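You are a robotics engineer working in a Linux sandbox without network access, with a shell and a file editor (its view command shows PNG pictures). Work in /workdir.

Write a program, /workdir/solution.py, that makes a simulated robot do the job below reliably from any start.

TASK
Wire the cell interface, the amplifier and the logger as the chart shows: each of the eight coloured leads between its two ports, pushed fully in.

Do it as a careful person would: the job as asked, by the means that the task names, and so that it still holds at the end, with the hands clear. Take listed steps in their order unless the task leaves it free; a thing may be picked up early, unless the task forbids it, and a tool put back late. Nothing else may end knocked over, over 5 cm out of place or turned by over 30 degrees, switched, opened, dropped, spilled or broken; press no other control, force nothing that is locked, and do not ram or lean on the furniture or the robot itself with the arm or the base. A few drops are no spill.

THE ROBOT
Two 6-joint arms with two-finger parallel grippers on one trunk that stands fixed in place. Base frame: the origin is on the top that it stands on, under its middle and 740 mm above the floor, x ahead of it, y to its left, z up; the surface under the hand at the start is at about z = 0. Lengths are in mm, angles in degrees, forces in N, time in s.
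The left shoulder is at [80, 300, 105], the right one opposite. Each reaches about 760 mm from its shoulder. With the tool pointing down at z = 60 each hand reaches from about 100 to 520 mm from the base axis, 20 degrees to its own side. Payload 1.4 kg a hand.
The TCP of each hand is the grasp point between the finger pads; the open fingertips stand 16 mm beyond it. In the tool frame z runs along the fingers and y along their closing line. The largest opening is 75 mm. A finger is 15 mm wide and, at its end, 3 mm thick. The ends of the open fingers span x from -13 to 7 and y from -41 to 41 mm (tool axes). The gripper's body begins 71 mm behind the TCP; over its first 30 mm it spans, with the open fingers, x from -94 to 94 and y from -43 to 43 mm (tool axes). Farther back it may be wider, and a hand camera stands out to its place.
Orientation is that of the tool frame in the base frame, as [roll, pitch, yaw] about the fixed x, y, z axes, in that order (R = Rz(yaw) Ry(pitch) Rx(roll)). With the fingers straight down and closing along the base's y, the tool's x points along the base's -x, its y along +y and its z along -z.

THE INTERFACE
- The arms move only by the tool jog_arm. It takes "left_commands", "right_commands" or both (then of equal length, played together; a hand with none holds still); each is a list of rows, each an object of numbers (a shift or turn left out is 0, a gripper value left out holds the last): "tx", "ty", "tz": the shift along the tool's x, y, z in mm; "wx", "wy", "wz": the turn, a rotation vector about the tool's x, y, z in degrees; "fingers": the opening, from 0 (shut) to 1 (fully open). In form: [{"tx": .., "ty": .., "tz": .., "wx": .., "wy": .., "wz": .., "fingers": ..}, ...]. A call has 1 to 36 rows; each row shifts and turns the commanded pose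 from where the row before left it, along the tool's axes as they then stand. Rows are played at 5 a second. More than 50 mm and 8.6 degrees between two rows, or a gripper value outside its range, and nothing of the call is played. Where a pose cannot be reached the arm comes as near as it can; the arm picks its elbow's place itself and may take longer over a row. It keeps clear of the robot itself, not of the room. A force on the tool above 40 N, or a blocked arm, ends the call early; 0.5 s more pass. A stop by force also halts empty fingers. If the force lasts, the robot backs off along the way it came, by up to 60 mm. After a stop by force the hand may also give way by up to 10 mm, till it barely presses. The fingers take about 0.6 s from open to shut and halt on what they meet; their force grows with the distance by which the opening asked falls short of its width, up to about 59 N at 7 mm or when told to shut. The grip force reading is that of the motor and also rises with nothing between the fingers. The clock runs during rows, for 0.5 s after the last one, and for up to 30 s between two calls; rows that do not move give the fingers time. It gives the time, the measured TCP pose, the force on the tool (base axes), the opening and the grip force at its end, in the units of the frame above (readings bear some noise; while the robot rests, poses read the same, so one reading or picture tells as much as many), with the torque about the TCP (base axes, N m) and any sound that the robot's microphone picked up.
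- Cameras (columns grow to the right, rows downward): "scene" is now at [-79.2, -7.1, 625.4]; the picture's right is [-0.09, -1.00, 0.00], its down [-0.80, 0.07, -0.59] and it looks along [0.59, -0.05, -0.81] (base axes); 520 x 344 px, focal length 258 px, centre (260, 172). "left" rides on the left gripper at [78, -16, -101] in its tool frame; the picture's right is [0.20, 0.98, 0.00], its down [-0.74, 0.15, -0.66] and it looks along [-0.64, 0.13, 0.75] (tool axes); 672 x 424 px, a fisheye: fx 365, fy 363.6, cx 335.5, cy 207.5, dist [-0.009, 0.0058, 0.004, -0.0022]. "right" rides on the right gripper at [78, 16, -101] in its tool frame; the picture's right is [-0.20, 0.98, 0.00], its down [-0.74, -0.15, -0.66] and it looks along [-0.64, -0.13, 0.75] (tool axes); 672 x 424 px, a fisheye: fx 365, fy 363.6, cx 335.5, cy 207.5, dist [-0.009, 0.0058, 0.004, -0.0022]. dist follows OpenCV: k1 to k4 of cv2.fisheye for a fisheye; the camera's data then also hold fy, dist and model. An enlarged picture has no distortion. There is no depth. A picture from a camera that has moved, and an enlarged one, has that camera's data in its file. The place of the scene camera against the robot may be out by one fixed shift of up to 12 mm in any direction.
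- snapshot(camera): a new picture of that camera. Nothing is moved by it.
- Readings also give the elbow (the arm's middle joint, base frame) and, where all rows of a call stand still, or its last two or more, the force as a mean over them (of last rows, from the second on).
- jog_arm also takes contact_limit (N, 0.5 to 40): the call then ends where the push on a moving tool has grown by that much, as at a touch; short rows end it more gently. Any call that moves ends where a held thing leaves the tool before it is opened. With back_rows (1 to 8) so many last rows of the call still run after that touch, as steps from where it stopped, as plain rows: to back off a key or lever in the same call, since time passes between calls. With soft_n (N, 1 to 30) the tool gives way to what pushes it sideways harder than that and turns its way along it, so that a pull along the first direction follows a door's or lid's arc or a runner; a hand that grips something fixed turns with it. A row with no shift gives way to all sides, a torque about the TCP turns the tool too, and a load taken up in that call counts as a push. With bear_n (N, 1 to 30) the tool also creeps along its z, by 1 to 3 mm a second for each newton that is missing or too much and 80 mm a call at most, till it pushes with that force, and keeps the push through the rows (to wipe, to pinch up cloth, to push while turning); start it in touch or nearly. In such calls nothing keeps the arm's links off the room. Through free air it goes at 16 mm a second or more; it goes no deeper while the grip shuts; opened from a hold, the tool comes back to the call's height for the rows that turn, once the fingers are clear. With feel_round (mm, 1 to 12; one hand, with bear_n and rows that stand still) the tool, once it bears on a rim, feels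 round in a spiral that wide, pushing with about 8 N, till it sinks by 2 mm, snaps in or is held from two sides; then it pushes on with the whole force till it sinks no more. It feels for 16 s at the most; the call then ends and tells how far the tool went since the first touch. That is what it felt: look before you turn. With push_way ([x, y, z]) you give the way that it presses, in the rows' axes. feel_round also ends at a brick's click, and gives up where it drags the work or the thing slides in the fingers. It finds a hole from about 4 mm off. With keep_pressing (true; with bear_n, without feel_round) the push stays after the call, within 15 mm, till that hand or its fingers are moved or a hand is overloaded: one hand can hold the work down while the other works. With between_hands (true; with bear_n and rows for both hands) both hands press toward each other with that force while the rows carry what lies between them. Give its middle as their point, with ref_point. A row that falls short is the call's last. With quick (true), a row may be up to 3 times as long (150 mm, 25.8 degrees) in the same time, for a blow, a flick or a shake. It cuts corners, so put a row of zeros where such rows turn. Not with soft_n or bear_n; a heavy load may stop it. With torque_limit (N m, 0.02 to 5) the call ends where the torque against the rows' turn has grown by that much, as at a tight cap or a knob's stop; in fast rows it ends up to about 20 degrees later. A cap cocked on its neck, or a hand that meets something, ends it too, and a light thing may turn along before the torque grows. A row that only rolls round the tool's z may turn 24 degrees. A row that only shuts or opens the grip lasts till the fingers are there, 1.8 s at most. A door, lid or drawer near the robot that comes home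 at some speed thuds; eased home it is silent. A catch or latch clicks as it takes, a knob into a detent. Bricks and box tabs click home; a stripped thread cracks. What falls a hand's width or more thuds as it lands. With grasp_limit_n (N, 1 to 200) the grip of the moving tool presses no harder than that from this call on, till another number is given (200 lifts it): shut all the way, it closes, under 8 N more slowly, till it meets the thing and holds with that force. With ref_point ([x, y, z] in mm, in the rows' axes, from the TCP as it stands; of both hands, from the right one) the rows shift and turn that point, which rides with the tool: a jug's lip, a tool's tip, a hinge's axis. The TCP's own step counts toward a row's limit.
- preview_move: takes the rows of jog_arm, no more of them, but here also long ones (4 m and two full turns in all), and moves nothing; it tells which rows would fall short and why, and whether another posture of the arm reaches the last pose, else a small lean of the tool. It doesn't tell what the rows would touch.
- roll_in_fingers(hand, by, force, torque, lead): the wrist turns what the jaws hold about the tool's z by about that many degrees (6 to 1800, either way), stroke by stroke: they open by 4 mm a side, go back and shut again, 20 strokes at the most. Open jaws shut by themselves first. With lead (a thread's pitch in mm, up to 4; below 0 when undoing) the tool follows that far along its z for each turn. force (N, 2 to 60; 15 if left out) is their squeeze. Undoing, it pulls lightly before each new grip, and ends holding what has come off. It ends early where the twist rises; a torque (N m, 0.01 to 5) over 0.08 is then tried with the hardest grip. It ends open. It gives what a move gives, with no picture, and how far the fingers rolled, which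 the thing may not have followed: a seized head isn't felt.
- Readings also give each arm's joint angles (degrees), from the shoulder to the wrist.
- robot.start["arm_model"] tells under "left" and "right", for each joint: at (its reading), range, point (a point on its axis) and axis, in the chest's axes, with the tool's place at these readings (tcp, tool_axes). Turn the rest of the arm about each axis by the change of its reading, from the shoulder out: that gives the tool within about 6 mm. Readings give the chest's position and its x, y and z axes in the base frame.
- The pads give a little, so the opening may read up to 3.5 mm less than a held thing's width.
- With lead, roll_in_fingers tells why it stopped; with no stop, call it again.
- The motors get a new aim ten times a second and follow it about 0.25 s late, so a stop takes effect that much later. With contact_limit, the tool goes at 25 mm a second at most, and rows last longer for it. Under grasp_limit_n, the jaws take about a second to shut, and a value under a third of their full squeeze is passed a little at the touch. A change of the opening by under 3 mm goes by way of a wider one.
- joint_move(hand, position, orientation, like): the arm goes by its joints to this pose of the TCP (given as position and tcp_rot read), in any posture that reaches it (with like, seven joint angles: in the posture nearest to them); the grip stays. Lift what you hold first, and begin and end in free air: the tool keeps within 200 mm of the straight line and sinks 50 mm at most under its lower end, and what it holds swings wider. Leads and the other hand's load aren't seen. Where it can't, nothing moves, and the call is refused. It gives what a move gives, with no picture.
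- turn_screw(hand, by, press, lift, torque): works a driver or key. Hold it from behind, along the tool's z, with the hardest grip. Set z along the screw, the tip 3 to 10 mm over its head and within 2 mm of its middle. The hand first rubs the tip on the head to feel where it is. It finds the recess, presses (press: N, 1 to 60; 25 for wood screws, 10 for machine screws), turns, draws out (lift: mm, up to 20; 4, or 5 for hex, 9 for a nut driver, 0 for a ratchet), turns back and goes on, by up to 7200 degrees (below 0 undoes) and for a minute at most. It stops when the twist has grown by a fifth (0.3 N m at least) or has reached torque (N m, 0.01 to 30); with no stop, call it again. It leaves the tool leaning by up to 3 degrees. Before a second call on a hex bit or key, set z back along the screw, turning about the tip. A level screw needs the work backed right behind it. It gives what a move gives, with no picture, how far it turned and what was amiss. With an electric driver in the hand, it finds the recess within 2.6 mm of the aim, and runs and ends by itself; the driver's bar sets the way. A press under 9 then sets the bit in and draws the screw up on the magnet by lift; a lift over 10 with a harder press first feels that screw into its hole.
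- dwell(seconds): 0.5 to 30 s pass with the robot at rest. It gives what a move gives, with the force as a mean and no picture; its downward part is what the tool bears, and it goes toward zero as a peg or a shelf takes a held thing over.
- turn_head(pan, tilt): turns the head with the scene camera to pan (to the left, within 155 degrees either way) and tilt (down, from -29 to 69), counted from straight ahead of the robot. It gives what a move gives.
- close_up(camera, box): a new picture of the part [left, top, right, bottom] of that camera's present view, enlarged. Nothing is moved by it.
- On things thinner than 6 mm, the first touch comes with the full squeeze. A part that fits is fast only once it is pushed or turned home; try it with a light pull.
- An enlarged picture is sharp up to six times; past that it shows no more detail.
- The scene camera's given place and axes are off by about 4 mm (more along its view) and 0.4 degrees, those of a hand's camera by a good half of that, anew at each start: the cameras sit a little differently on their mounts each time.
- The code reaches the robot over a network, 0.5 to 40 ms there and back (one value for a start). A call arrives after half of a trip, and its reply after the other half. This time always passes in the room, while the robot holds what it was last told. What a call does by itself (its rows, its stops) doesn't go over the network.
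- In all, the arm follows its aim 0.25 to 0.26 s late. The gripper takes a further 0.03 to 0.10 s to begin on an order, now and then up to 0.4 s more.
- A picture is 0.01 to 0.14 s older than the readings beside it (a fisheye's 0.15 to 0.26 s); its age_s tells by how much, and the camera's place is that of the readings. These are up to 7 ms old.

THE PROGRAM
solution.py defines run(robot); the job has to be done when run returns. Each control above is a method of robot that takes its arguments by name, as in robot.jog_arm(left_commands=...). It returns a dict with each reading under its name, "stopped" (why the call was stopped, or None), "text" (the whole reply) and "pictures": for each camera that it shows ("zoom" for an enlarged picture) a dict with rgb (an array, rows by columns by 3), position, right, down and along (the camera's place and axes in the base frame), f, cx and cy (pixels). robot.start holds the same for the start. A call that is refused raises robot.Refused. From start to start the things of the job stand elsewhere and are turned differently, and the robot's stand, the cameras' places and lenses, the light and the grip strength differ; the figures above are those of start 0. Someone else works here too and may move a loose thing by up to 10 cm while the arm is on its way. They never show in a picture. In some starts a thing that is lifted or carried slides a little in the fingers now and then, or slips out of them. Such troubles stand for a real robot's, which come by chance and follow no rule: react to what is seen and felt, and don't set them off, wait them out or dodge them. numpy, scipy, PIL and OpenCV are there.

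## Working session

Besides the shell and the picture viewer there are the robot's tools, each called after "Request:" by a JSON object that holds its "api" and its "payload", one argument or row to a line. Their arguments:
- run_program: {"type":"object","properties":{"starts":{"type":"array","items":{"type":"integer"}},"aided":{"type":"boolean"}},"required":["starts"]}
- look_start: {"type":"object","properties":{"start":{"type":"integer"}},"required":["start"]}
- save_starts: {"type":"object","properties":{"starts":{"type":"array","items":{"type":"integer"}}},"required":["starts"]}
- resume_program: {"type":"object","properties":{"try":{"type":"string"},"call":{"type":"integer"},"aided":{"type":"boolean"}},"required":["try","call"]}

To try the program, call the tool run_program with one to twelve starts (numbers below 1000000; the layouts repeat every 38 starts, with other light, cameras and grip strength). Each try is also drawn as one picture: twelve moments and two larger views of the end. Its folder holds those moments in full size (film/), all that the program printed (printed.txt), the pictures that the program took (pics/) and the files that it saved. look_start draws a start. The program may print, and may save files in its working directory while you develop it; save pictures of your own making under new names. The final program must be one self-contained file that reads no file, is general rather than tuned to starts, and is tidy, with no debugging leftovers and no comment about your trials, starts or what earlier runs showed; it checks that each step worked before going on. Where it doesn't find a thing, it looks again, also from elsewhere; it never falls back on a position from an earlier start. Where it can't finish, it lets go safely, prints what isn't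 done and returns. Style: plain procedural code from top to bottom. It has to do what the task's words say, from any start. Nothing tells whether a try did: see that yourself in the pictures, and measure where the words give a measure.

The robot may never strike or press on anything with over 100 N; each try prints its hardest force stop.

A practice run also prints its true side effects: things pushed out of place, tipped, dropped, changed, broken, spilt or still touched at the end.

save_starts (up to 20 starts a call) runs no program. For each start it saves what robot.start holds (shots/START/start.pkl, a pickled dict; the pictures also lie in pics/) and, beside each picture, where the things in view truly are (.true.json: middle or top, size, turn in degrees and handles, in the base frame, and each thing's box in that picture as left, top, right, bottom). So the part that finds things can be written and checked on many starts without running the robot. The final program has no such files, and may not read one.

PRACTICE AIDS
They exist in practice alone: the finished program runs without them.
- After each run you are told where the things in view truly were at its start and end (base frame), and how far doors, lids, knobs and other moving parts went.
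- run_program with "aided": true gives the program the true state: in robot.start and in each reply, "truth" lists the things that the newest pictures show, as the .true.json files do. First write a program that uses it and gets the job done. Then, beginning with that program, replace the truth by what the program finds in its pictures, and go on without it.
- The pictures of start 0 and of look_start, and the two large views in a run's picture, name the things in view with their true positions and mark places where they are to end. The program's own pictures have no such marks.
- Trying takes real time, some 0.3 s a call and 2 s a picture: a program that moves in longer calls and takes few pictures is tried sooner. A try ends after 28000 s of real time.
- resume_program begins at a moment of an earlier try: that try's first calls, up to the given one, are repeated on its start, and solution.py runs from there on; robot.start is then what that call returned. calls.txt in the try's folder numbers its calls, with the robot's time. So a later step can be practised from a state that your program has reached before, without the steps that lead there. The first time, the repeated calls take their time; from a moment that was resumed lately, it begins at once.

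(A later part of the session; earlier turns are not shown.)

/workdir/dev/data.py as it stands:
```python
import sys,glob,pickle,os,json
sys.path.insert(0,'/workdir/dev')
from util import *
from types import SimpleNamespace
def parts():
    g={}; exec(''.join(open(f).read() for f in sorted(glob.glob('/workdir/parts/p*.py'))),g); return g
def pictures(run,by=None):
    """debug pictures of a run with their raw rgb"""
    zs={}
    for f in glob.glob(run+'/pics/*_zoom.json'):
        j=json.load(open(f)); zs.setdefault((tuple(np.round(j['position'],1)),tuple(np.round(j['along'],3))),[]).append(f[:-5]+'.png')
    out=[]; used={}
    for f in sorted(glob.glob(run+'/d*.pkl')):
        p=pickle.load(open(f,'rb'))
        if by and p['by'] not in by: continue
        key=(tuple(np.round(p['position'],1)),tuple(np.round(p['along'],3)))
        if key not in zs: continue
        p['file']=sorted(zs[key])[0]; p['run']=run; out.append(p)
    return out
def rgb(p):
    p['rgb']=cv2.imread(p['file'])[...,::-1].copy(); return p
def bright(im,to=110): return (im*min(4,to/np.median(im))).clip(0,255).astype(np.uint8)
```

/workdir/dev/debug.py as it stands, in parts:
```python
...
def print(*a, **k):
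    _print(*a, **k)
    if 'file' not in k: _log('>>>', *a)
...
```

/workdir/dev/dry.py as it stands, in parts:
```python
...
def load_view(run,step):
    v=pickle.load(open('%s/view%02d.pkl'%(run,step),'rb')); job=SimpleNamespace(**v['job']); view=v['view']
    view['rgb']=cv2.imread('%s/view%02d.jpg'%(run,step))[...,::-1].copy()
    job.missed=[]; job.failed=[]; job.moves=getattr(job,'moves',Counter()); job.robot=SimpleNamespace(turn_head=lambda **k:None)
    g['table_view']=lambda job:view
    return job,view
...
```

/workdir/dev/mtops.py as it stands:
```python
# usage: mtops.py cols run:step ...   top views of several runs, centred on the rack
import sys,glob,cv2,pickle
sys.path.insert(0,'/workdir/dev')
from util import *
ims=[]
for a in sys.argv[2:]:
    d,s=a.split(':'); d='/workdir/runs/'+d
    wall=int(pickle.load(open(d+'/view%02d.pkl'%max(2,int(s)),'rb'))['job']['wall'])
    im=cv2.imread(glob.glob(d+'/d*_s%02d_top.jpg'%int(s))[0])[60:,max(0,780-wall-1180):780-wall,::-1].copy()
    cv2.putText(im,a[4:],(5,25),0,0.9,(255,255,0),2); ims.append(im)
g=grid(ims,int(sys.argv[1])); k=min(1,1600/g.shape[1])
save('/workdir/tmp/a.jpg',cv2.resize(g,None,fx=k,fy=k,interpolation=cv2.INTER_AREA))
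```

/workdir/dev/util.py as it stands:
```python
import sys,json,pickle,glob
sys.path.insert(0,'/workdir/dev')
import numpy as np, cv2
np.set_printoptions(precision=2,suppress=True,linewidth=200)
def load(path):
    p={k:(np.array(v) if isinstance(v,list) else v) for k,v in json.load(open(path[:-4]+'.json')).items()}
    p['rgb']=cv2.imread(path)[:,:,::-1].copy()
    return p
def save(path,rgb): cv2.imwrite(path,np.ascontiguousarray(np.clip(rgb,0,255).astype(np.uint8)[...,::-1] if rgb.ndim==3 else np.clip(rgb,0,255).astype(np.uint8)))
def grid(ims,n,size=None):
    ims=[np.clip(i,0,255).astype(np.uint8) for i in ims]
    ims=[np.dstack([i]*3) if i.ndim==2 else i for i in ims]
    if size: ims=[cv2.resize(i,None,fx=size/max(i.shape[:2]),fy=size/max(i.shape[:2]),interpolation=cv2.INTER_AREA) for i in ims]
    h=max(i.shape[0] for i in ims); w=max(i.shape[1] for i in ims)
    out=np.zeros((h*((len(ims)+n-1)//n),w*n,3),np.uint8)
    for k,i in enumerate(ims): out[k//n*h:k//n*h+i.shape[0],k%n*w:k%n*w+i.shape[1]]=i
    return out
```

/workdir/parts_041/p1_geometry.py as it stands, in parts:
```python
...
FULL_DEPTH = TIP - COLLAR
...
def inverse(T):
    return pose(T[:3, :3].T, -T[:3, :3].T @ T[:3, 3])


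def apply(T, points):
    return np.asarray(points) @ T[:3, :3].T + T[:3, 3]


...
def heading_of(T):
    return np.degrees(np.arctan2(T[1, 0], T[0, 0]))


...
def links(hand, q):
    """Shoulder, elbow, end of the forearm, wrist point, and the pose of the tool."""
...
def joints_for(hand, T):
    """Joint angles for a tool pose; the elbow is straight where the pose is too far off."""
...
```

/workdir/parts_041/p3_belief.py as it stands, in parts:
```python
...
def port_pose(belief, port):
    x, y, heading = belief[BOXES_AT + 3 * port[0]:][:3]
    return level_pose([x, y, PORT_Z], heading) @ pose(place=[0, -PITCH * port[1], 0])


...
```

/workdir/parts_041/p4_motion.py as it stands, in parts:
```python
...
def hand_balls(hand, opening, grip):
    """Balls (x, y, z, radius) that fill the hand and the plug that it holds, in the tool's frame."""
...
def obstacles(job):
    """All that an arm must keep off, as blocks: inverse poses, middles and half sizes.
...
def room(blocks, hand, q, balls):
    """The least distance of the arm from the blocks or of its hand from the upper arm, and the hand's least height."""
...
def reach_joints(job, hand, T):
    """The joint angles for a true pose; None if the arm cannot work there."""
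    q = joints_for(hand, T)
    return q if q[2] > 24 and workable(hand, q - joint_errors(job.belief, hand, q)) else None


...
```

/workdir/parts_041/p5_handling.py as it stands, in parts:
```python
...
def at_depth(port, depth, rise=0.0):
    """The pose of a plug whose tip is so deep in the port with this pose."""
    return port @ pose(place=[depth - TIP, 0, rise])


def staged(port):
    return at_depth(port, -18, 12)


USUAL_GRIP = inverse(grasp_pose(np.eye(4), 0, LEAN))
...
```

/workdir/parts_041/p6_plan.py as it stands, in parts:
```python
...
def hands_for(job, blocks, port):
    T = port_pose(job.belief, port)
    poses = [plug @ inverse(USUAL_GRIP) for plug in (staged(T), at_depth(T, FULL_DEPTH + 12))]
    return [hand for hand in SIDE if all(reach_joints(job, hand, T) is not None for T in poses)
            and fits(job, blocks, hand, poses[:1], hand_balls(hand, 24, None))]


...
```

View /workdir/tmp/a.jpg

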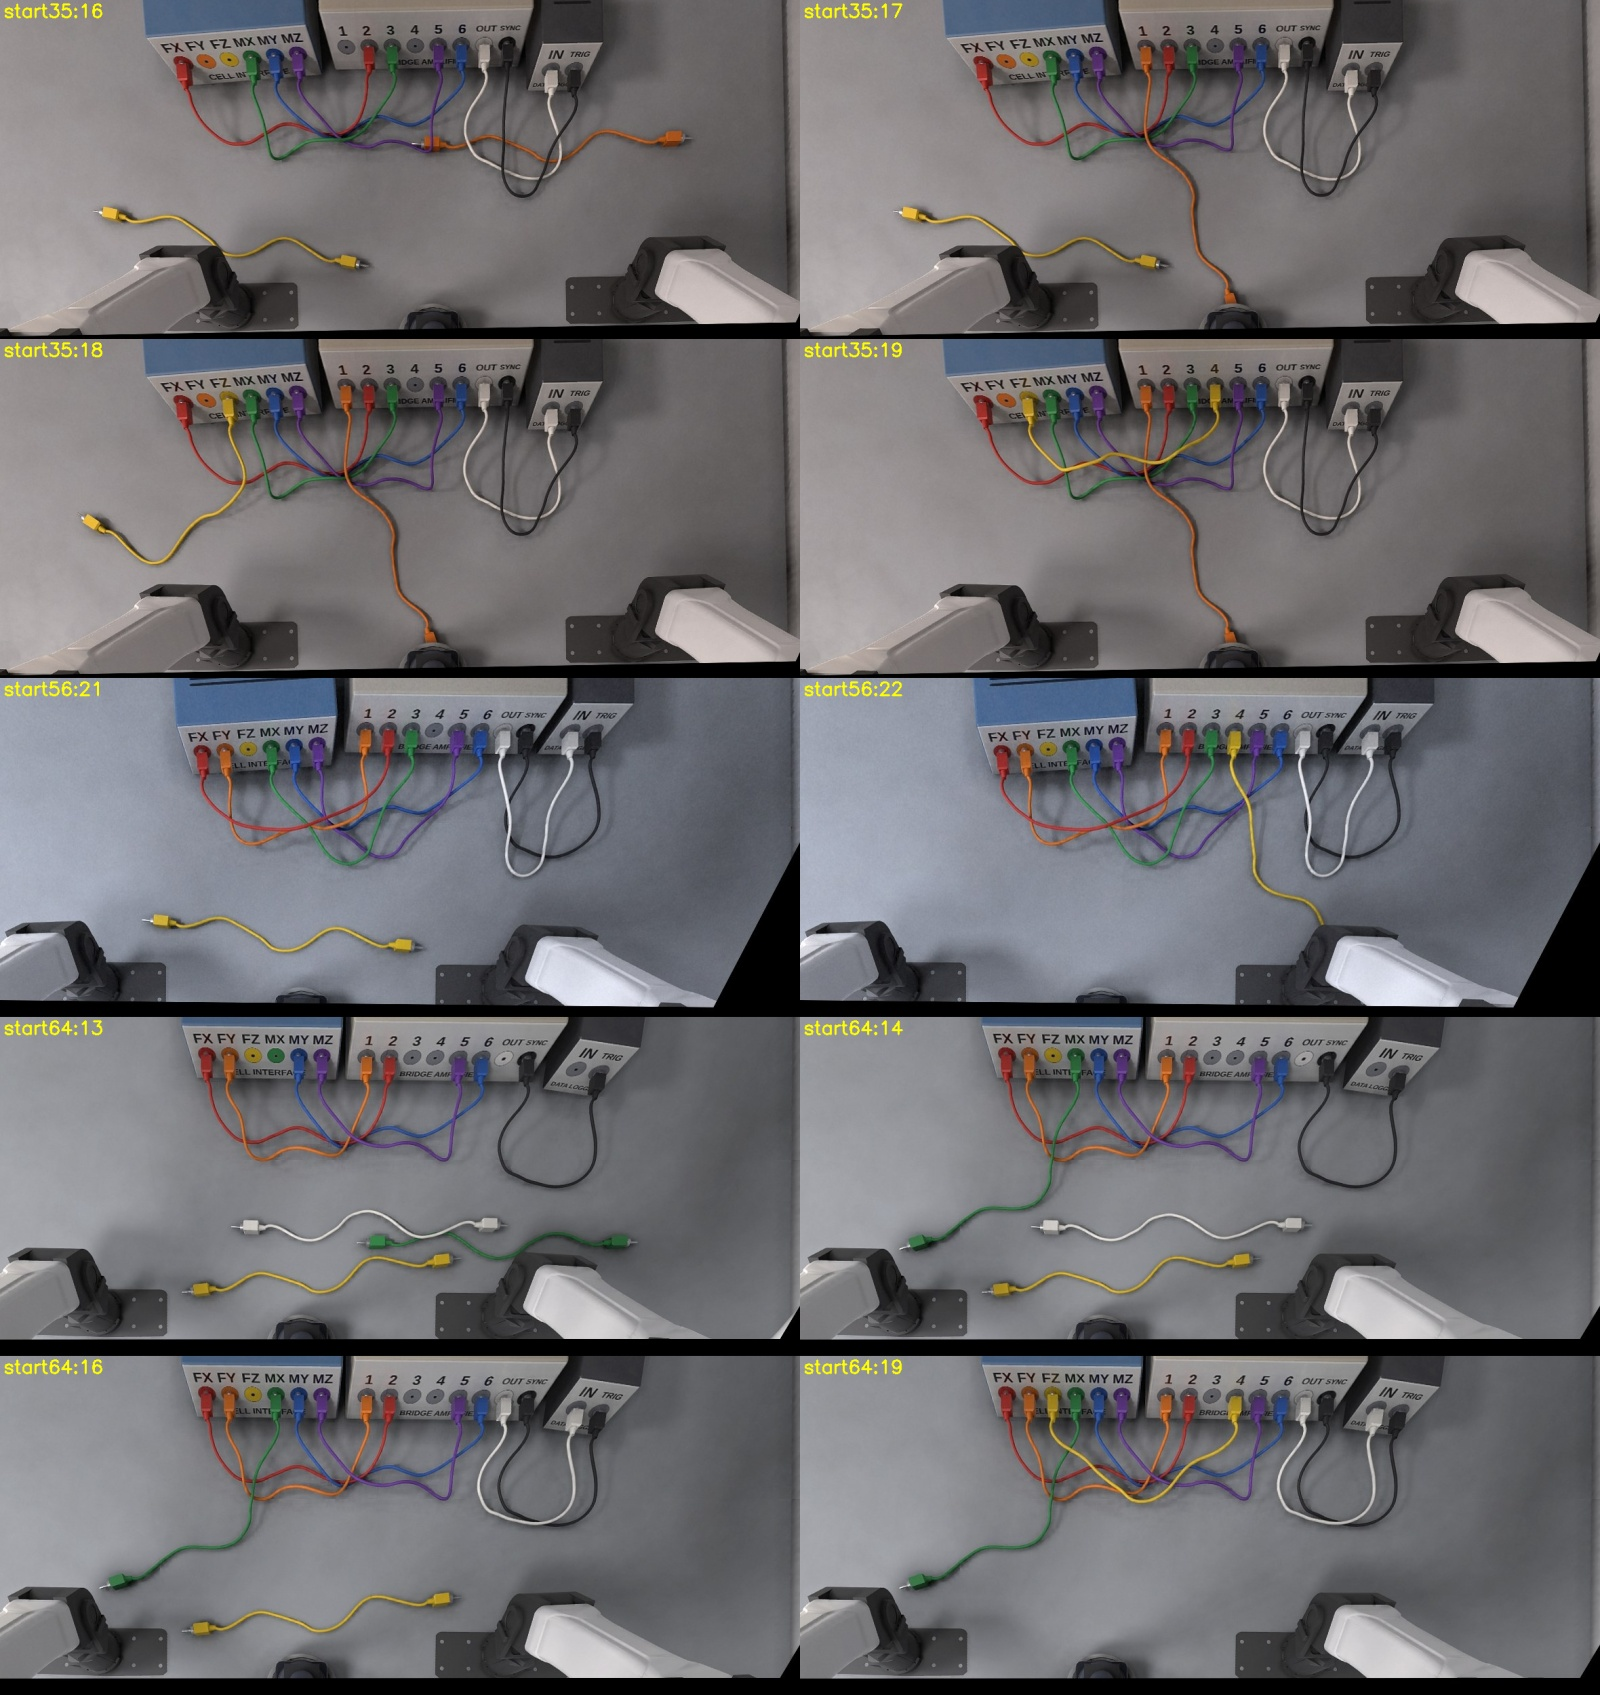

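```bash
cd /workdir && cat > tmp/c30.py <<'E'
import sys; sys.path.insert(0,'/workdir/dev')
from dry import *
job,view=load_view('runs/041_start30',26)
blocks=obstacles(job)
for port in [(2,0),(2,1),(1,7),(1,6)]:
    T=port_pose(job.belief,port); print(port,T[:2,3].round(),round(heading_of(T)),hands_for(job,blocks,port))
    for plug in (staged(T),at_depth(T,0),at_depth(T,FULL_DEPTH),at_depth(T,FULL_DEPTH+12)):
        P=plug@inverse(USUAL_GRIP); q=joints_for('right',P); balls=hand_balls('right',24,None)
        pts,TT=links('right',q); upper=np.linspace(pts[0],pts[1],5)
        own=np.linalg.norm(apply(TT,balls[:,:3])[:,None]-upper,axis=2)-balls[:,3:]-55
        print('  ',q.round(),reach_joints(job,'right',P) is not None,np.round(room(blocks,'right',q,balls),1),'own',own.min().round(1),(job.belief[18:24]).round(1))
E
python tmp/c30.py; python dev/mtops.py 2 041_start30:13 041_start30:16 041_start30:17 041_start30:18 041_start30:19 041_start30:20
```

```text
(2, 0) [ 332. -329.] 0 []
   [-12. -42. 152.  29.  -8. -10.] True [ 2.4 50. ] own 2.4 [-0.9 -0.9  0.6  2.7 -0.9  2.5]
   [-11. -36. 153.  22.  -8.  -8.] True [ 6. 38.] own 22.7 [-0.9 -0.9  0.6  2.7 -0.9  2.5]
   [-10. -32. 151.  19.  -7.  -8.] True [ 6. 38.] own 35.7 [-0.9 -0.9  0.6  2.7 -0.9  2.5]
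   [ -9. -28. 149.  17.  -7.  -7.] True [-5.5 38. ] own 47.3 [-0.9 -0.9  0.6  2.7 -0.9  2.5]
(2, 1) [ 332. -361.] 0 ['right']
   [-24. -38. 150.  29. -16. -19.] True [ 4.7 50. ] own 12.4 [-0.9 -0.9  0.6  2.7 -0.9  2.5]
   [-22. -33. 151.  22. -15. -17.] True [ 4. 38.] own 31.0 [-0.9 -0.9  0.6  2.7 -0.9  2.5]
   [-20. -29. 149.  19. -13. -15.] True [ 4. 38.] own 43.3 [-0.9 -0.9  0.6  2.7 -0.9  2.5]
   [-19. -26. 148.  17. -13. -14.] True [-5.5 38. ] own 54.2 [-0.9 -0.9  0.6  2.7 -0.9  2.5]
(1, 7) [ 347. -263.] -1 ['right']
   [ 14. -37. 150.  26.  10.  11.] True [ 4.7 50. ] own 30.4 [-0.9 -0.9  0.6  2.7 -0.9  2.5]
   [ 13. -31. 150.  19.   9.  10.] True [ 4. 38.] own 48.4 [-0.9 -0.9  0.6  2.7 -0.9  2.5]
   [ 12. -27. 148.  17.   8.   9.] True [ 4. 38.] own 60.6 [-0.9 -0.9  0.6  2.7 -0.9  2.5]
   [ 11. -23. 147.  15.   8.   9.] True [-5.5 38. ] own 71.4 [-0.9 -0.9  0.6  2.7 -0.9  2.5]
(1, 6) [ 348. -231.] -1 ['right']
   [ 25. -33. 148.  26.  17.  19.] True [ 4.7 50. ] own 48.3 [-0.9 -0.9  0.6  2.7 -0.9  2.5]
   [ 22. -27. 148.  19.  15.  18.] True [ 4. 38.] own 64.2 [-0.9 -0.9  0.6  2.7 -0.9  2.5]
   [ 21. -24. 147.  17.  14.  16.] True [ 4. 38.] own 75.2 [-0.9 -0.9  0.6  2.7 -0.9  2.5]
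   [ 20. -21. 145.  16.  13.  15.] True [-5.5 38. ] own 85.2 [-0.9 -0.9  0.6  2.7 -0.9  2.5]
```

View /workdir/tmp/a.jpg

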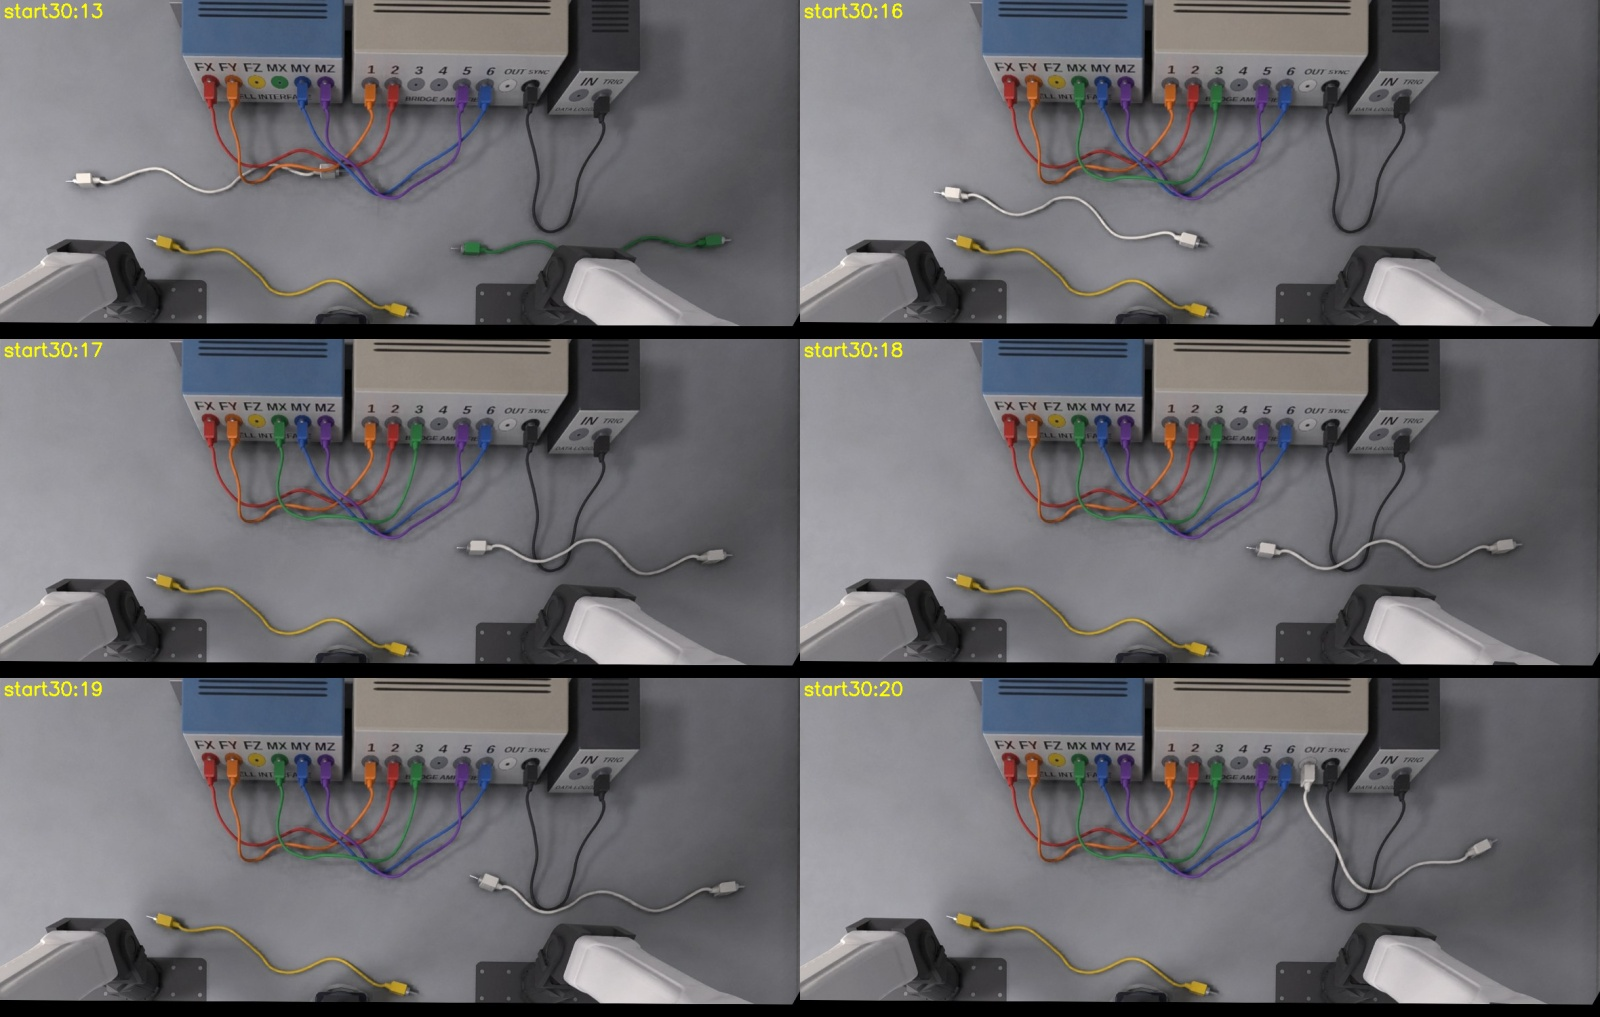

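```bash
cd /workdir && grep -n -B14 -A6 '>>> blue' runs/041_start31/log.txt | cut -c1-230; echo; grep -n -B14 -A8 '>>> blue' runs/041_start35/log.txt | cut -c1-230; echo; grep -n -B25 -A25 'panel is hidden' runs/041_start60/log.txt | cut -c1-200
```

```text
205-[501 t737]   PRESS 8 3  read [7.4 0.6 0.7] [-0.1  0.3 -0.1] F [-5.8  0.9 -1.4]
206-[502 t737]   tip [ 6.4 -0.1  0.3] rot [-0.3  0.3 -0.4] slip [ 0.1  0.  -0.  -0. ] sh 0.76 1.00
207-[503 t738]   PRESS 11 7  read [ 8.8  0.9 -0.4] [-0.   0.7 -0.1] F [-12.5   2.1   4.9]
208-[504 t739]   PRESS 11 10  read [10.3  0.8 -0.5] [-0.1  0.3 -0. ] F [-10.5   1.3   6.5]
209-[505 t740]   PRESS 11 13 SNAP read [12.5  0.9 -0.2] [-0.2  0.   0.1] F [-9.  -0.3  6.9]
210-[506 t741]   PRESS 13.7 13  read [13.9  1.5 -0.8] [-0.3  0.1  0.1] F [-15.7   0.3   8.5]
211-[507 t742]   PRESS 13.7 0  read [12.5 -1.4 -0.7] [-0.3  0.3 -0.3] F [-5.   2.6 -0.5]
212-[511 t747]   port (0, 5) off [ 0.5 -0.4 -0.1 -0.2  0.3  0.1] share 1.00
213-[511 t747]   seated (0, 5) depth 13.46 score 0.66
214-[522 t752] == step 15 seated 11 plugs blu(278,185,75|2.08) blu(270,-160,-75|2.00) whi(156,132,-87|1.96) whi(298,433,36|1.87)
215-[522 t752]    -> s15 blue [ 270. -160.] -75 left grasp -24 42 cost 3157 port (0, 4) land 192 460 84 cpu 3.3
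216-[524 t764]   lying off [ 2.1  0.6  2.4 -1.1 -0.2  0.9] score 0.69
217-[530 t771] STOP stopped in row 1 (left hand): the force on the tool passed its limit at 40 N (the readings are from after the 
218-[530 t772]   shut 8.6 off [-3.4  2.1 -0.7] z 9.4
219:[530 t772] >>> blue lead: the left arm was stopped: stopped in row 1 (left hand): the force on the tool passed its limit at 40 N (the readings are from after the stop); the commanded pose is now the measured one
220-[543 t780] == step 16 seated 11 plugs blu(311,-170,-75|2.09) blu(278,182,81|2.05)
221-[543 t780]    -> s16 blue [ 311. -170.] -75 left grasp 0 42 cost 2846 port (1, 5) land 181 -209 -98 cpu 1.9
222-[545 t790]   lying off [ 2.2  0.9  1.2 -0.8 -0.3 -0.3] score 0.70
223-[551 t798]   shut 12.8 off [-0.1  0.3 -0.5] z 8.2
224-[551 t798]   bring pivot [270.2 133.1   7. ]
225-[556 t814]   port (1, 5) off [-0.6 -1.3  0.3 -0.4  0.4 -0.4] share 1.00

3-[18 t20]   port (0, 2) off [10.7  4.8 14.3  1.  -6.5 -1.9] share 0.94
4-[20 t23]   port (0, 0) off [-0.5  1.7 -1.1 -0.1 -0.5  0. ] share 0.95
5-[22 t26]   port (1, 3) off [-4.1 -6.8 -1.1 -0.5  0.2  0.2] share 1.00
6-[23 t31] belief left [ 0.5 -0.1 -0.   3.7  1.1 -2.1  0.  -0.6  0.1 -0.2 -0.  -0.   0.   0.1 -0.4 -0.   0.  -0. ] scene [-3.7  5.3 -8.2 -0.1 -0.3 -0. ] boxes [ 377.   339.9    3.7  396.2  112.6    0.4  366.3 -174.4   -1.4] wall -
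7-[25 t36]   port (1, 4) off [ 17.4 -10.9   1.9   1.9   1.3  -5. ] share 0.91
8-[27 t39]   port (2, 0) off [ 2.2  2.4 -2.  -0.1  0.6  0.7] share 1.00
9-[29 t41]   port (2, 0) off [ 2.2  3.5  2.3 -0.3 -0.3  0.4] share 1.00
10-[31 t43]   port (1, 3) off [-0.1  0.7  1.7  0.2  0.4 -0.1] share 1.00
11-[32 t48] belief right [ 1.2 -1.   0.6  0.  -1.7 -4.3  0.  -0.6  0.2  0.2  0.  -0.  -0.1  0.   0.  -0.1  0.   0. ] scene [-3.6  2.4 -5.7  0.1 -0.5 -0.6] boxes [ 378.1  344.     4.3  400.1  116.7    1.   373.7 -170.5   -0.3] wall
12-[42 t48] == step 2 seated 0 plugs blu(364,-32,90|2.16) blu(366,-386,-90|2.06)
13-[42 t48]    -> s2 blue [ 366. -386.] -90 right grasp 0 42 cost 2277 port (1, 5) land 228 -241 -84 cpu 4.3
14-[44 t61]   lying off [-6.5  3.  -0.9 -1.1  0.6  0.6] score 0.71
15-[46 t63] STOP stopped in row 3 (right hand): the force on the tool passed its limit at 43 N (the readings are from after the
16-[46 t65]   shut 25.0 off [-23.3  -3.3 -28.8] z 6.1
17:[46 t65] >>> blue lead: the right arm was stopped: stopped in row 3 (right hand): the force on the tool passed its limit at 43 N (the readings are from after the stop); the commanded pose is now the measured one
18-[59 t72] == step 3 seated 0 plugs red(352,446,84|2.09) red(319,92,-93|2.07)
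19-[59 t72]    -> s3 red [319.  92.] -93 left grasp 0 42 cost 2337 port (0, 0) land 189 116 -84 cpu 4.4
20-[61 t85]   lying off [ 1.7 -0.9 -0.2 -0.9 -0.2 -2.5] score 0.65
21-[67 t93]   shut 12.8 off [-0.1 -0.6 -0.3] z 6.8
22-[67 t93]   bring pivot [346.3 396.3   7. ]
23-[73 t113]   port (0, 0) off [-0.8  0.2 -0.3  0.2  0.  -0.1] share 1.00
24-[73 t113]   tip [-18.3  -0.5  11.8] rot [-0.2 -0.3 -0. ] slip [ 0.3 -0.1  0.2 -0.6] sh 0.60 1.00
25-[76 t115]   tip [-7.7  0.1 -0.7] rot [-0.1  0.  -0.1] slip [-1.3 -0.1  0.3  0.1] sh 0.57 1.00

160-[383 t530]   shut 13.2 off [-0.7 -0.2  0.3] z 6.8
161-[383 t530]   bring pivot [200.9 -67.7   7. ]
162-[389 t553]   port (1, 6) off [ 0.6 -0.3  0.3  0.2 -0.2  0.6] share 0.93
163-[389 t553]   tip [-21.3   0.5  13.5] rot [ 0.1  2.4 -0.5] slip [-2.4 -0.4  2.3  2.2] sh 0.56 0.93
164-[392 t556]   tip [-3.8  1.2  0.7] rot [ 0.4 -0.1 -0.2] slip [ 1.  -0.1 -0.2  0. ] sh 0.62 1.00
165-[395 t558]   tip [-1.3 -1.   0.2] rot [ 0.  -1.  -0.1] slip [ 2.6 -0.3 -0.5 -0.9] sh 0.60 0.95
166-[396 t560]   PRESS 8 3  read [ 7.   0.3 -0.4] [-0.   0.3  0.2] F [-5.5 -2.3 -0.4]
167-[397 t560]   tip [ 2.6  0.7 -0.3] rot [0.1 1.7 0.1] slip [-3.3  0.4  0.6  1.4] sh 0.57 0.99
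168-[398 t562]   PRESS 11 7  read [ 8.2 -1.6 -0.9] [-0.4  0.5 -0.4] F [-14.2  -1.3   8.6]
169-[399 t563]   PRESS 11 10 SNAP read [ 9.5 -1.3 -0.7] [-0.4  0.4 -0.3] F [-10.4  -0.7   6.5]
170-[400 t564]   PRESS 13.7 10  read [10.1 -1.8 -1.3] [-0.6  0.8 -0.4] F [-15.3  -0.8  16.5]
171-[401 t565]   PRESS 13.7 0  read [ 9.  -2.  -1.5] [-0.2  0.7 -0.1] F [-5.6  2.  10.1]
172-[405 t569]   port (1, 6) off [ 0.7  0.1 -0.4  0.4  0.1  0.5] share 0.86
173-[405 t569]   seated (1, 6) depth 12.83 score 0.55
174-[416 t575] == step 12 seated 9 plugs whi(338,-552,-60|2.09)
175-[416 t575]    -> s12 white [ 338. -552.] -60 right grasp 0 42 cost 1 port (2, 0)  cpu 1.3
176-[418 t584]   lying off [ 0.6 -2.6 -0.6 -0.5  0.4 -0.5] score 0.64
177-[424 t592]   shut 12.8 off [ 1.  -0.3 -0.8] z 6.4
178-[424 t592]   bring pivot [ 329.8 -283.    41. ]
179-[428 t600]   port (2, 0) off [ 0.2  1.1 -0.  -0.1 -0.1 -0. ] share 1.00
180-[428 t600]   tip [-17.8  -1.   12.2] rot [0.1 1.4 0.2] slip [-0.7 -0.1  0.6  1.2] sh 0.57 1.00
181-[431 t602]   tip [-4.   0.6  0.3] rot [0.2 0.1 0. ] slip [ 0.4 -0.1 -0.1  0.3] sh 0.56 1.00
182-[432 t604]   PRESS 8 3  read [ 5.1  0.2 -0.6] [0.1 0.9 0.1] F [ 0.4 -1.8  1.3]
183-[433 t604]   tip [ 1.5  0.4 -0.6] rot [0.3 1.1 0. ] slip [-2.2  0.4  0.4  0.2] sh 0.58 1.00
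184-[434 t607]   PRESS -10 -2  read [-15.8   1.1  -4.8] [ 0.3  1.4 -0.2] F [ 2.6 -0.5  1.4]
185:[435 t607] >>> white lead: the panel is hidden
186-[439 t612]   port (2, 0) off [0.5 0.6 0.  0.1 0.3 0.2] share 1.00
187-[441 t614]   port (2, 0) off [ 0.2  0.3 -0.2 -0.1  0.3  0. ] share 1.00
188-[443 t616]   port (2, 0) off [ 0.1  0.  -0.4  0.2  0.3  0.1] share 1.00
189-[443 t616]   seated (2, 0) depth 0.00 score 0.15
190-[443 t616] >>> white lead: the plug is not in its port
191-[454 t622] == step 13 seated 9 plugs whi(334,-398,0|1.98)
192-[454 t622]    -> s13 white [ 334. -398.] 0 right grasp -14 42 cost 1168 MOVE to [ 314.5 -363.4] 0  cpu 2.0
193-[456 t633]   lying off [-3.1 -0.   2.7 -0.3 10.3 -2.6] score 0.58
194-[462 t643]   shut 12.8 off [ 0.9 -1.2 -0.4] z 9.7
195-[477 t653] == step 14 seated 9 plugs whi(310,-412,-24|1.85)
196-[477 t653]    -> s14 white [ 310. -412.] -24 right grasp 0 42 cost 265 port (2, 0)  cpu 1.3
197-[479 t662]   lying off [-2.5 -0.1  1.6 -0.2  8.2  2.4] score 0.62
198-[485 t673]   shut 12.8 off [-1.  -0.4 -0.5] z 8.6
199-[485 t673]   bring pivot [ 329.8 -283.    41. ]
200-[489 t677]   port (2, 0) off [-2.2  3.3 -0.1  1.1 -0.4 -0.1] share 0.88
201-[489 t677]   tip [-15.   -4.2  14.6] rot [-1.5 -5.8 -0.2] slip [ 0.4 -1.  -0.9 -6.4] sh 0.65 0.88
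202-[492 t679]   tip [-5.5  0.1  0.2] rot [ 0.9 -0.6 -0.4] slip [-0.5  0.   0.2  0. ] sh 0.59 1.00
203-[493 t682]   PRESS 8 3  read [7.6 0.2 0.1] [0.  0.  0.1] F [-5.3 -0.8 -1.1]
204-[494 t682]   tip [5.4 0.1 0.2] rot [-0.5  0.4  0.1] slip [-0.5  0.1  0.2  0.3] sh 0.68 1.00
205-[495 t683]   PRESS 11 7  read [ 7.7 -0.2 -0.8] [-0.2  0.6 -0.1] F [-8.8  0.4  8.1]
206-[496 t684]   PRESS 11 10  read [ 9.1 -0.2 -0.2] [ 0.3  0.5 -0. ] F [-7.4 -1.8  6.6]
207-[497 t685]   PRESS 11 13  read [11.4 -0.1 -0.4] [-0.1  0.2  0.1] F [-9.4 -0.1  6.5]
208-[498 t686]   PRESS 11 16 SNAP read [13.  -0.1 -0.3] [ 0.1 -0.3  0.2] F [-11.3   1.4   6.3]
209-[499 t687]   PRESS 13.7 16  read [13.3  0.2 -0.8] [0.2 0.1 0.1] F [-18.4   0.3  11.3]
210-[500 t688]   PRESS 13.7 0  read [11.3 -0.8 -0.5] [-0.2 -0.  -0.2] F [ 2.8 -1.6  0.1]
```

```bash
cd /workdir && cat dev/land2.py; python dev/land2.py '041_start*' '036_start*' | tail -40; cat dev/debug.py
```

```text
# landing errors along and across the planned heading
import sys,re,glob,numpy as np
rows=[]
for pat in sys.argv[1:]:
  for f in sorted(glob.glob('runs/%s/log.txt'%pat)):
    L=[l for l in open(f) if '-> s' in l or '>>>' in l or 'bring pivot' in l]
    L=[l for l in L if 'bring' not in l]
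    for a,b in zip(L,L[1:]):
        m=re.search(r'-> s(\d+) (\w+) \[ *([-\d.]+) +([-\d.]+)\] (-?\d+) (left|right).*port (\(.*?\)) land (-?\d+) (-?\d+) (-?\d+)',a); n=re.search(r'-> s(\d+) (\w+) \[ *([-\d.]+) +([-\d.]+)\] (-?\d+)',b)
        if m and n and m[2]==n[2]:
            h=np.radians(int(m[10])); d=np.array([float(n[3])-int(m[8]),float(n[4])-int(m[9])])
            rows.append((f[5:-8],m[1],m[2],m[6],np.sign(h),d@[np.cos(h),np.sin(h)],np.sign(h)*d@[-np.sin(h),np.cos(h)],np.sign(h)*((int(n[5])-int(m[10])+180)%360-180),abs(int(m[10]))))
for hand in ('left','right'):
  for s in (1,-1):
    A=np.array([r[5:8] for r in rows if r[3]==hand and r[4]==s])
    if len(A): print(hand,s,len(A),'along',np.percentile(A[:,0],[0,10,50,90,100]).round(),'toward robot',np.percentile(A[:,1],[0,10,50,90,100]).round(),'turn',np.percentile(A[:,2],[0,10,50,90,100]).round())
for c in ('red','orange','yellow','green','blue','purple','white','black'):
    A=np.array([r[5:8] for r in rows if r[2]==c]); print(c,len(A),np.percentile(A,[10,50,90],axis=0).T.round().tolist())
left 1 55 along [-23. -11.  18.  62. 101.] toward robot [-37. -14.  -1.  20.  63.] turn [-18. -13.   5.  19.  34.]
left -1 15 along [-107.  -61.    2.   74.  118.] toward robot [-98. -66. -29.  11.  16.] turn [-43. -31.  -3.   6.  43.]
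right 1 20 along [-87. -11.  40.  79.  85.] toward robot [-47. -34. -10.  27.  35.] turn [-18. -16.   0.  19.  21.]
right -1 99 along [-200.  -20.    4.   47.   76.] toward robot [-251.  -22.   -2.   24.   44.] turn [-62. -13.   2.  15.  75.]
red 24 [[-23.0, 17.0, 79.0], [-44.0, -6.0, 24.0], [-17.0, 6.0, 19.0]]
orange 23 [[-6.0, 12.0, 45.0], [-27.0, -1.0, 17.0], [-10.0, 1.0, 12.0]]
yellow 24 [[7.0, 32.0, 64.0], [-13.0, 5.0, 25.0], [-15.0, 2.0, 9.0]]
green 23 [[-9.0, 17.0, 77.0], [-25.0, 1.0, 33.0], [-5.0, 1.0, 17.0]]
blue 24 [[-36.0, -10.0, 36.0], [-34.0, -15.0, 7.0], [-6.0, 2.0, 14.0]]
purple 23 [[-10.0, 2.0, 53.0], [-29.0, -6.0, 11.0], [-12.0, 6.0, 19.0]]
white 24 [[-17.0, -1.0, 60.0], [-21.0, -8.0, 21.0], [-13.0, -0.0, 16.0]]
black 24 [[-11.0, 9.0, 35.0], [-11.0, 2.0, 13.0], [-16.0, -6.0, 8.0]]


# ======== development only ========
import pickle, time, traceback, os, sys
np.set_printoptions(precision=1, suppress=True, linewidth=220)
_LOG = open('log.txt', 'w'); _N = [0]; _JOB = [None]; _CALLS = [0]; _STEP=[0]; _LAST=[None]
def _log(*a):
    job = _JOB[0]
    print('[%d t%.0f]' % (_CALLS[0], job.reply['t'] if job else 0), *a, file=_LOG, flush=True)
def _save(tag, im):
    _N[0] += 1
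    cv2.imwrite('d%04d_s%02d_%s.jpg' % (_N[0], _STEP[0], tag), np.ascontiguousarray(im[..., ::-1]), [1, 88])
def _dots(im, picture, P, col):
    for u in pixels(picture, P).clip(-999, 9999): cv2.circle(im, (int(round(u[0] * 4)), int(round(u[1] * 4))), 4, col, -1, shift=2)
def _wrap(name):
    def deco(f):
        g = globals()[name]
        globals()[name] = lambda *a, **k: f(g, *a, **k)
    return deco
_print = print
def print(*a, **k):
    _print(*a, **k)
    if 'file' not in k: _log('>>>', *a)
@_wrap('fit_edges')
def _(g, picture, start, outline, *a, **k):
    r = g(picture, start, outline, *a, **k); _LAST[0] = r[2]; _OUT[0] = apply(r[0], outline[0])
    return r
_OUT = [None]; _PICS = []
def _mark(P, v): _PICS[-1].setdefault('fits', []).append((P, v))
def _plug(picture, T): return apply(T, plug_outline(eye_of(picture, T), 0.6)[0])
@_wrap('fit_plug')
def _(g, job, picture, *a):
    r = g(job, picture, *a)
    if r[0] > picture.get('score', 0): picture['score'] = r[0]; picture['plug'] = r[1]
    return r
def _flush():
    while _PICS:
        p = _PICS.pop(0); im = (p['rgb'] * min(3, 110 / np.median(p['rgb']))).clip(0, 255).astype(np.uint8)
        if 'plug' in p: p.setdefault('fits', []).append((_plug(p, p['plug']), p['score']))
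        for P, share in p.get('fits', []): _dots(im, p, P[::2], (0, 255, 0))
        cv2.putText(im, '%d %s %s' % (p['call'], p['by'], ' '.join('%.2f' % s for _, s in p.get('fits', []))), (5, 660), 0, 1.1, (255, 255, 0), 2)
        _save(p['by'], im)
        pickle.dump({k: v for k, v in p.items() if k not in ('rgb', 'fits')}, open('d%04d.pkl' % _N[0], 'wb'))
@_wrap('hand_view')
def _(g, job, hand, point, half):
    _flush(); p = g(job, hand, point, half); by = sys._getframe(2).f_code.co_name
    p['by'] = sys._getframe(3).f_code.co_name if by == 'look_down' else by; p['call'] = _CALLS[0]; _PICS.append(p)
    return p
def _keep(name, args):
    _PICS[-1].setdefault('args', []).append((name, args, {k: v for k, v in vars(_JOB[0]).items() if k in ('belief', 'mount', 'wall')} | {'seated': dict(_JOB[0].seated), 'reply': {k: v for k, v in _JOB[0].reply.items() if 'width' in k}}))
@_wrap('sight_port')
def _(g, job, picture, port, expected, reach, plugs=(), least=0.4):
    _keep('sight_port', (port, expected, reach, plugs))
    r = g(job, picture, port, expected, reach, plugs, least); _mark(apply(r[0], disc_outline(np.arange(PORTS[port[0]]) - port[1])[0]), r[2]); _LAST[0] = picture['pshare'] = r[2]
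    if reach > 6: _log('  port', port, 'off', to_vector(inverse(port_pose(job.belief, port)) @ r[0]), 'share %.2f' % r[2])
    return r
@_wrap('sight_lying_plug')
def _(g, job, picture, plug):
    _keep('sight_lying_plug', (plug,))
    try: return g(job, picture, plug)
    finally: _log('  lying off', to_vector(inverse(plug.pose) @ picture['plug']), 'score %.2f' % picture['score'])
@_wrap('sight_held_plug')
def _(g, job, picture, grip):
    _keep('sight_held_plug', (grip,))
    T = g(job, picture, grip); _HELD[0] = _LAST[0]; _mark(_OUT[0], _LAST[0])
    return T
_HELD = [0]
@_wrap('sight_both')
def _(g, job, hand, port, last, reach):
    grip = job.grip[hand]; r = g(job, hand, port, last, reach)
    _log('  tip', r[1], 'rot', to_vector(inverse(r[0]) @ where(job, hand) @ job.grip[hand])[3:], 'slip', to_vector(inverse(grip) @ job.grip[hand])[[0, 1, 2, 4]], 'sh %.2f %.2f' % (_HELD[0], _LAST[0]))
    return r
@_wrap('press')
def _(g, job, hand, seen, depth, force, pace=6):
    g(job, hand, seen, depth, force, pace); y = job.reply; r = 'snap' in str(y.get('heard'))
    v = inverse(seen) @ where(job, hand) @ job.grip[hand]
    _log('  PRESS', depth, force, 'SNAP' if r else '', 'read', apply(v, [TIP, 0, 0]), to_vector(v)[3:], 'F', np.array(y[hand + '_ft_force']) @ seen[:3, :3])
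    return r
_MAX = [99]
@_wrap('do_step')
def _(g, *a):
    g(*a); _MAX[0] -= 1
    if not _MAX[0]: survey(a[0]); raise Trouble('enough')
@_wrap('inspect')
def _(g, job, hand, port):
    r = g(job, hand, port); _log('  seated', port, 'depth %.2f' % r[1], 'score %.2f' % _PICS[-1].get('score', 0))
    return r
@_wrap('grasp')
def _(g, job, hand, plug, twist, lean, gap):
    try: g(job, hand, plug, twist, lean, gap)
    finally: _log('  shut', job.reply[hand + '_gripper_width'], 'off', to_vector(inverse(grasp_pose(plug, twist, lean, gap)) @ where(job, hand))[:3], 'z %.1f' % plug[2, 3])
@_wrap('learn')
def _(g, job, picture, *a):
    _JOB[0] = job; g(job, picture, *a)
@_wrap('measure_mount')
def _(g, job, hand):
    _JOB[0] = job; g(job, hand); _log('mount', hand, job.mount[hand][:3, 3] - job.given_mount[hand][:3, 3])
@_wrap('calibrate')
def _(g, job, hand, *a):
    g(job, hand, *a); _log('belief', hand, job.belief[ARM_AT[hand]:][:18], 'scene', job.belief[36:42], 'boxes', job.belief[42:], 'wall', job.wall)
@_wrap('table_view')
def _(g, job):
    _flush(); _STEP[0] += 1; call = _CALLS[0]; v = g(job)
    im = sample(v['rgb'], pixels(v, TABLE))[::-1, ::-1]
    _save('top', (im * min(3, 110 / np.median(im))).clip(0, 255).astype(np.uint8))
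    cv2.imwrite('view%02d.jpg' % _STEP[0], v['rgb'][..., ::-1], [1, 97])
    pickle.dump(dict(view={k: x for k, x in v.items() if k != 'rgb'}, job={k: x for k, x in vars(job).items() if k not in ('robot', 'reply', 'lessons', 'failed')}, call=call, step=_STEP[0]), open('view%02d.pkl' % _STEP[0], 'wb'))
    return v
_FOUND = []
@_wrap('find_plugs')
def _(g, *a):
    r = g(*a); _FOUND.extend(r); return r
@_wrap('choose_step')
def _(g, job, table, searched):
    _FOUND.clear(); t = time.process_time(); s = g(job, table, searched)
    _log('== step', _STEP[0], 'seated', len(job.seated), 'plugs', ' '.join('%s(%.0f,%.0f,%.0f|%.2f)' % (p.colour[:3], *p.pose[:2, 3], heading_of(p.pose), p.score) for p in _FOUND))
    if s: _log('   -> s%d' % _STEP[0], s.plug.colour, s.plug.pose[:2, 3].round(), round(heading_of(s.plug.pose)), s.hand, 'grasp', *s.grasp, 'cost %.0f' % s.cost, 'port %s' % (s.port,) if s.port else 'MOVE to %s %.0f' % (s.goal[:2, 3], heading_of(s.goal)), 'land %.0f %.0f %.0f' % (*s.landing[:2, 3], heading_of(s.landing)) if s.landing is not None else '', 'cpu %.1f' % (time.process_time() - t))
    return s
@_wrap('settle')
def _(g, job, hand, aim):
    before = trailing(job, hand); by = sys._getframe(1).f_code.co_name
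    g(job, hand, aim)
    if by == 'play' or trailing(job, hand) > 1.5: _log('  settle', by, '%.1f -> %.1f' % (before, trailing(job, hand)))
class _Robot:
    def __init__(self, robot): self.r = robot
    def __getattr__(self, name):
        f = getattr(self.r, name)
        if name in ('start', 'Refused'): return f
        def call(**k):
            _CALLS[0] += 1; r = f(**k)
            if r.get('heard') and 'snap' != str(r['heard']): _log('HEARD', r['heard'])
            if name == 'jog_arm' and ('short' in r['text'] or 'reach' in r['text']): _log('TEXT', [l for l in r['text'].split('\n') if 'short' in l or 'reach' in l])
            if name == 'jog_arm' and _FLY[0] and 0:
                cv2.imwrite('fly%04d_s%02d.jpg' % (_CALLS[0], _STEP[0]), self.r.snapshot(camera='scene')['pictures']['scene']['rgb'][..., ::-1]); _CALLS[0] += 1
            if 'feel_round' in k: _log('FEEL', str(r['stopped'])[:90])
            if name == 'jog_arm' and r['stopped'] and 'feel_round' not in k: _log('STOP', r['stopped'][:110])
            return r
        return call
@_wrap('run')
def _(g, robot):
    t = time.time()
    try: g(_Robot(robot))
    except Exception: _log(traceback.format_exc()); raise
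    finally:
        _flush(); _log('end; real %.0f s, cpu %.0f s' % (time.time() - t, time.process_time()), 'boxes', _JOB[0].belief[42:])
@_wrap('place_box')
def _(g, job, box, T):
    if job.wall is not None: _log('BOX MOVED', box, to_vector(inverse(port_pose(job.belief, (box, 0))) @ T))
    g(job, box, T)
_FLY = [False]
@_wrap('bring')
def _(g, job, hand, goal, pivot, landing=None):
    _FLY[0] = landing is not None; _log('  bring pivot', pivot)
    try: g(job, hand, goal, pivot, landing)
    finally: _FLY[0] = False
```

```bash
cd /workdir && ls runs/041_start35 | head -30; grep -n 'BOX' runs/041_start35/log.txt; sed -n 44,50p runs/041_start35/calls.txt | cut -c1-300; python - <<'E'
import sys; sys.path.insert(0,'/workdir/dev')
from util import *
import glob,cv2
d='runs/041_start35/'
a=[cv2.imread(glob.glob(d+'d*_s0%d_top.jpg'%s)[0])[...,::-1][40:400,600:1400].copy() for s in (2,3,5,6)]
save('tmp/a.jpg',grid(a,2))
E
```

```text
calls.txt
d0001.pkl
d0001_s00_measure_mount.jpg
d0002.pkl
d0002_s00_measure_mount.jpg
d0003_s01_top.jpg
d0004.pkl
d0004_s01_calibrate.jpg
d0005.pkl
d0005_s01_calibrate.jpg
d0006.pkl
d0006_s01_calibrate.jpg
d0007.pkl
d0007_s01_calibrate.jpg
d0008.pkl
d0008_s01_calibrate.jpg
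d0009.pkl
d0009_s01_calibrate.jpg
d0010.pkl
d0010_s01_calibrate.jpg
d0011_s02_top.jpg
d0012.pkl
d0012_s02_pick.jpg
d0013_s03_top.jpg
d0014.pkl
d0014_s03_pick.jpg
d0015.pkl
d0015_s03_sight_both.jpg
d0016.pkl
d0016_s03_sight_both.jpg
44 61.1 s close_up
45 63.4 s jog_arm
46 64.7 s jog_arm
47 65.8 s jog_arm
48 71.5 s jog_arm
49 72.3 s joint_move
50 73.3 s turn_head
```

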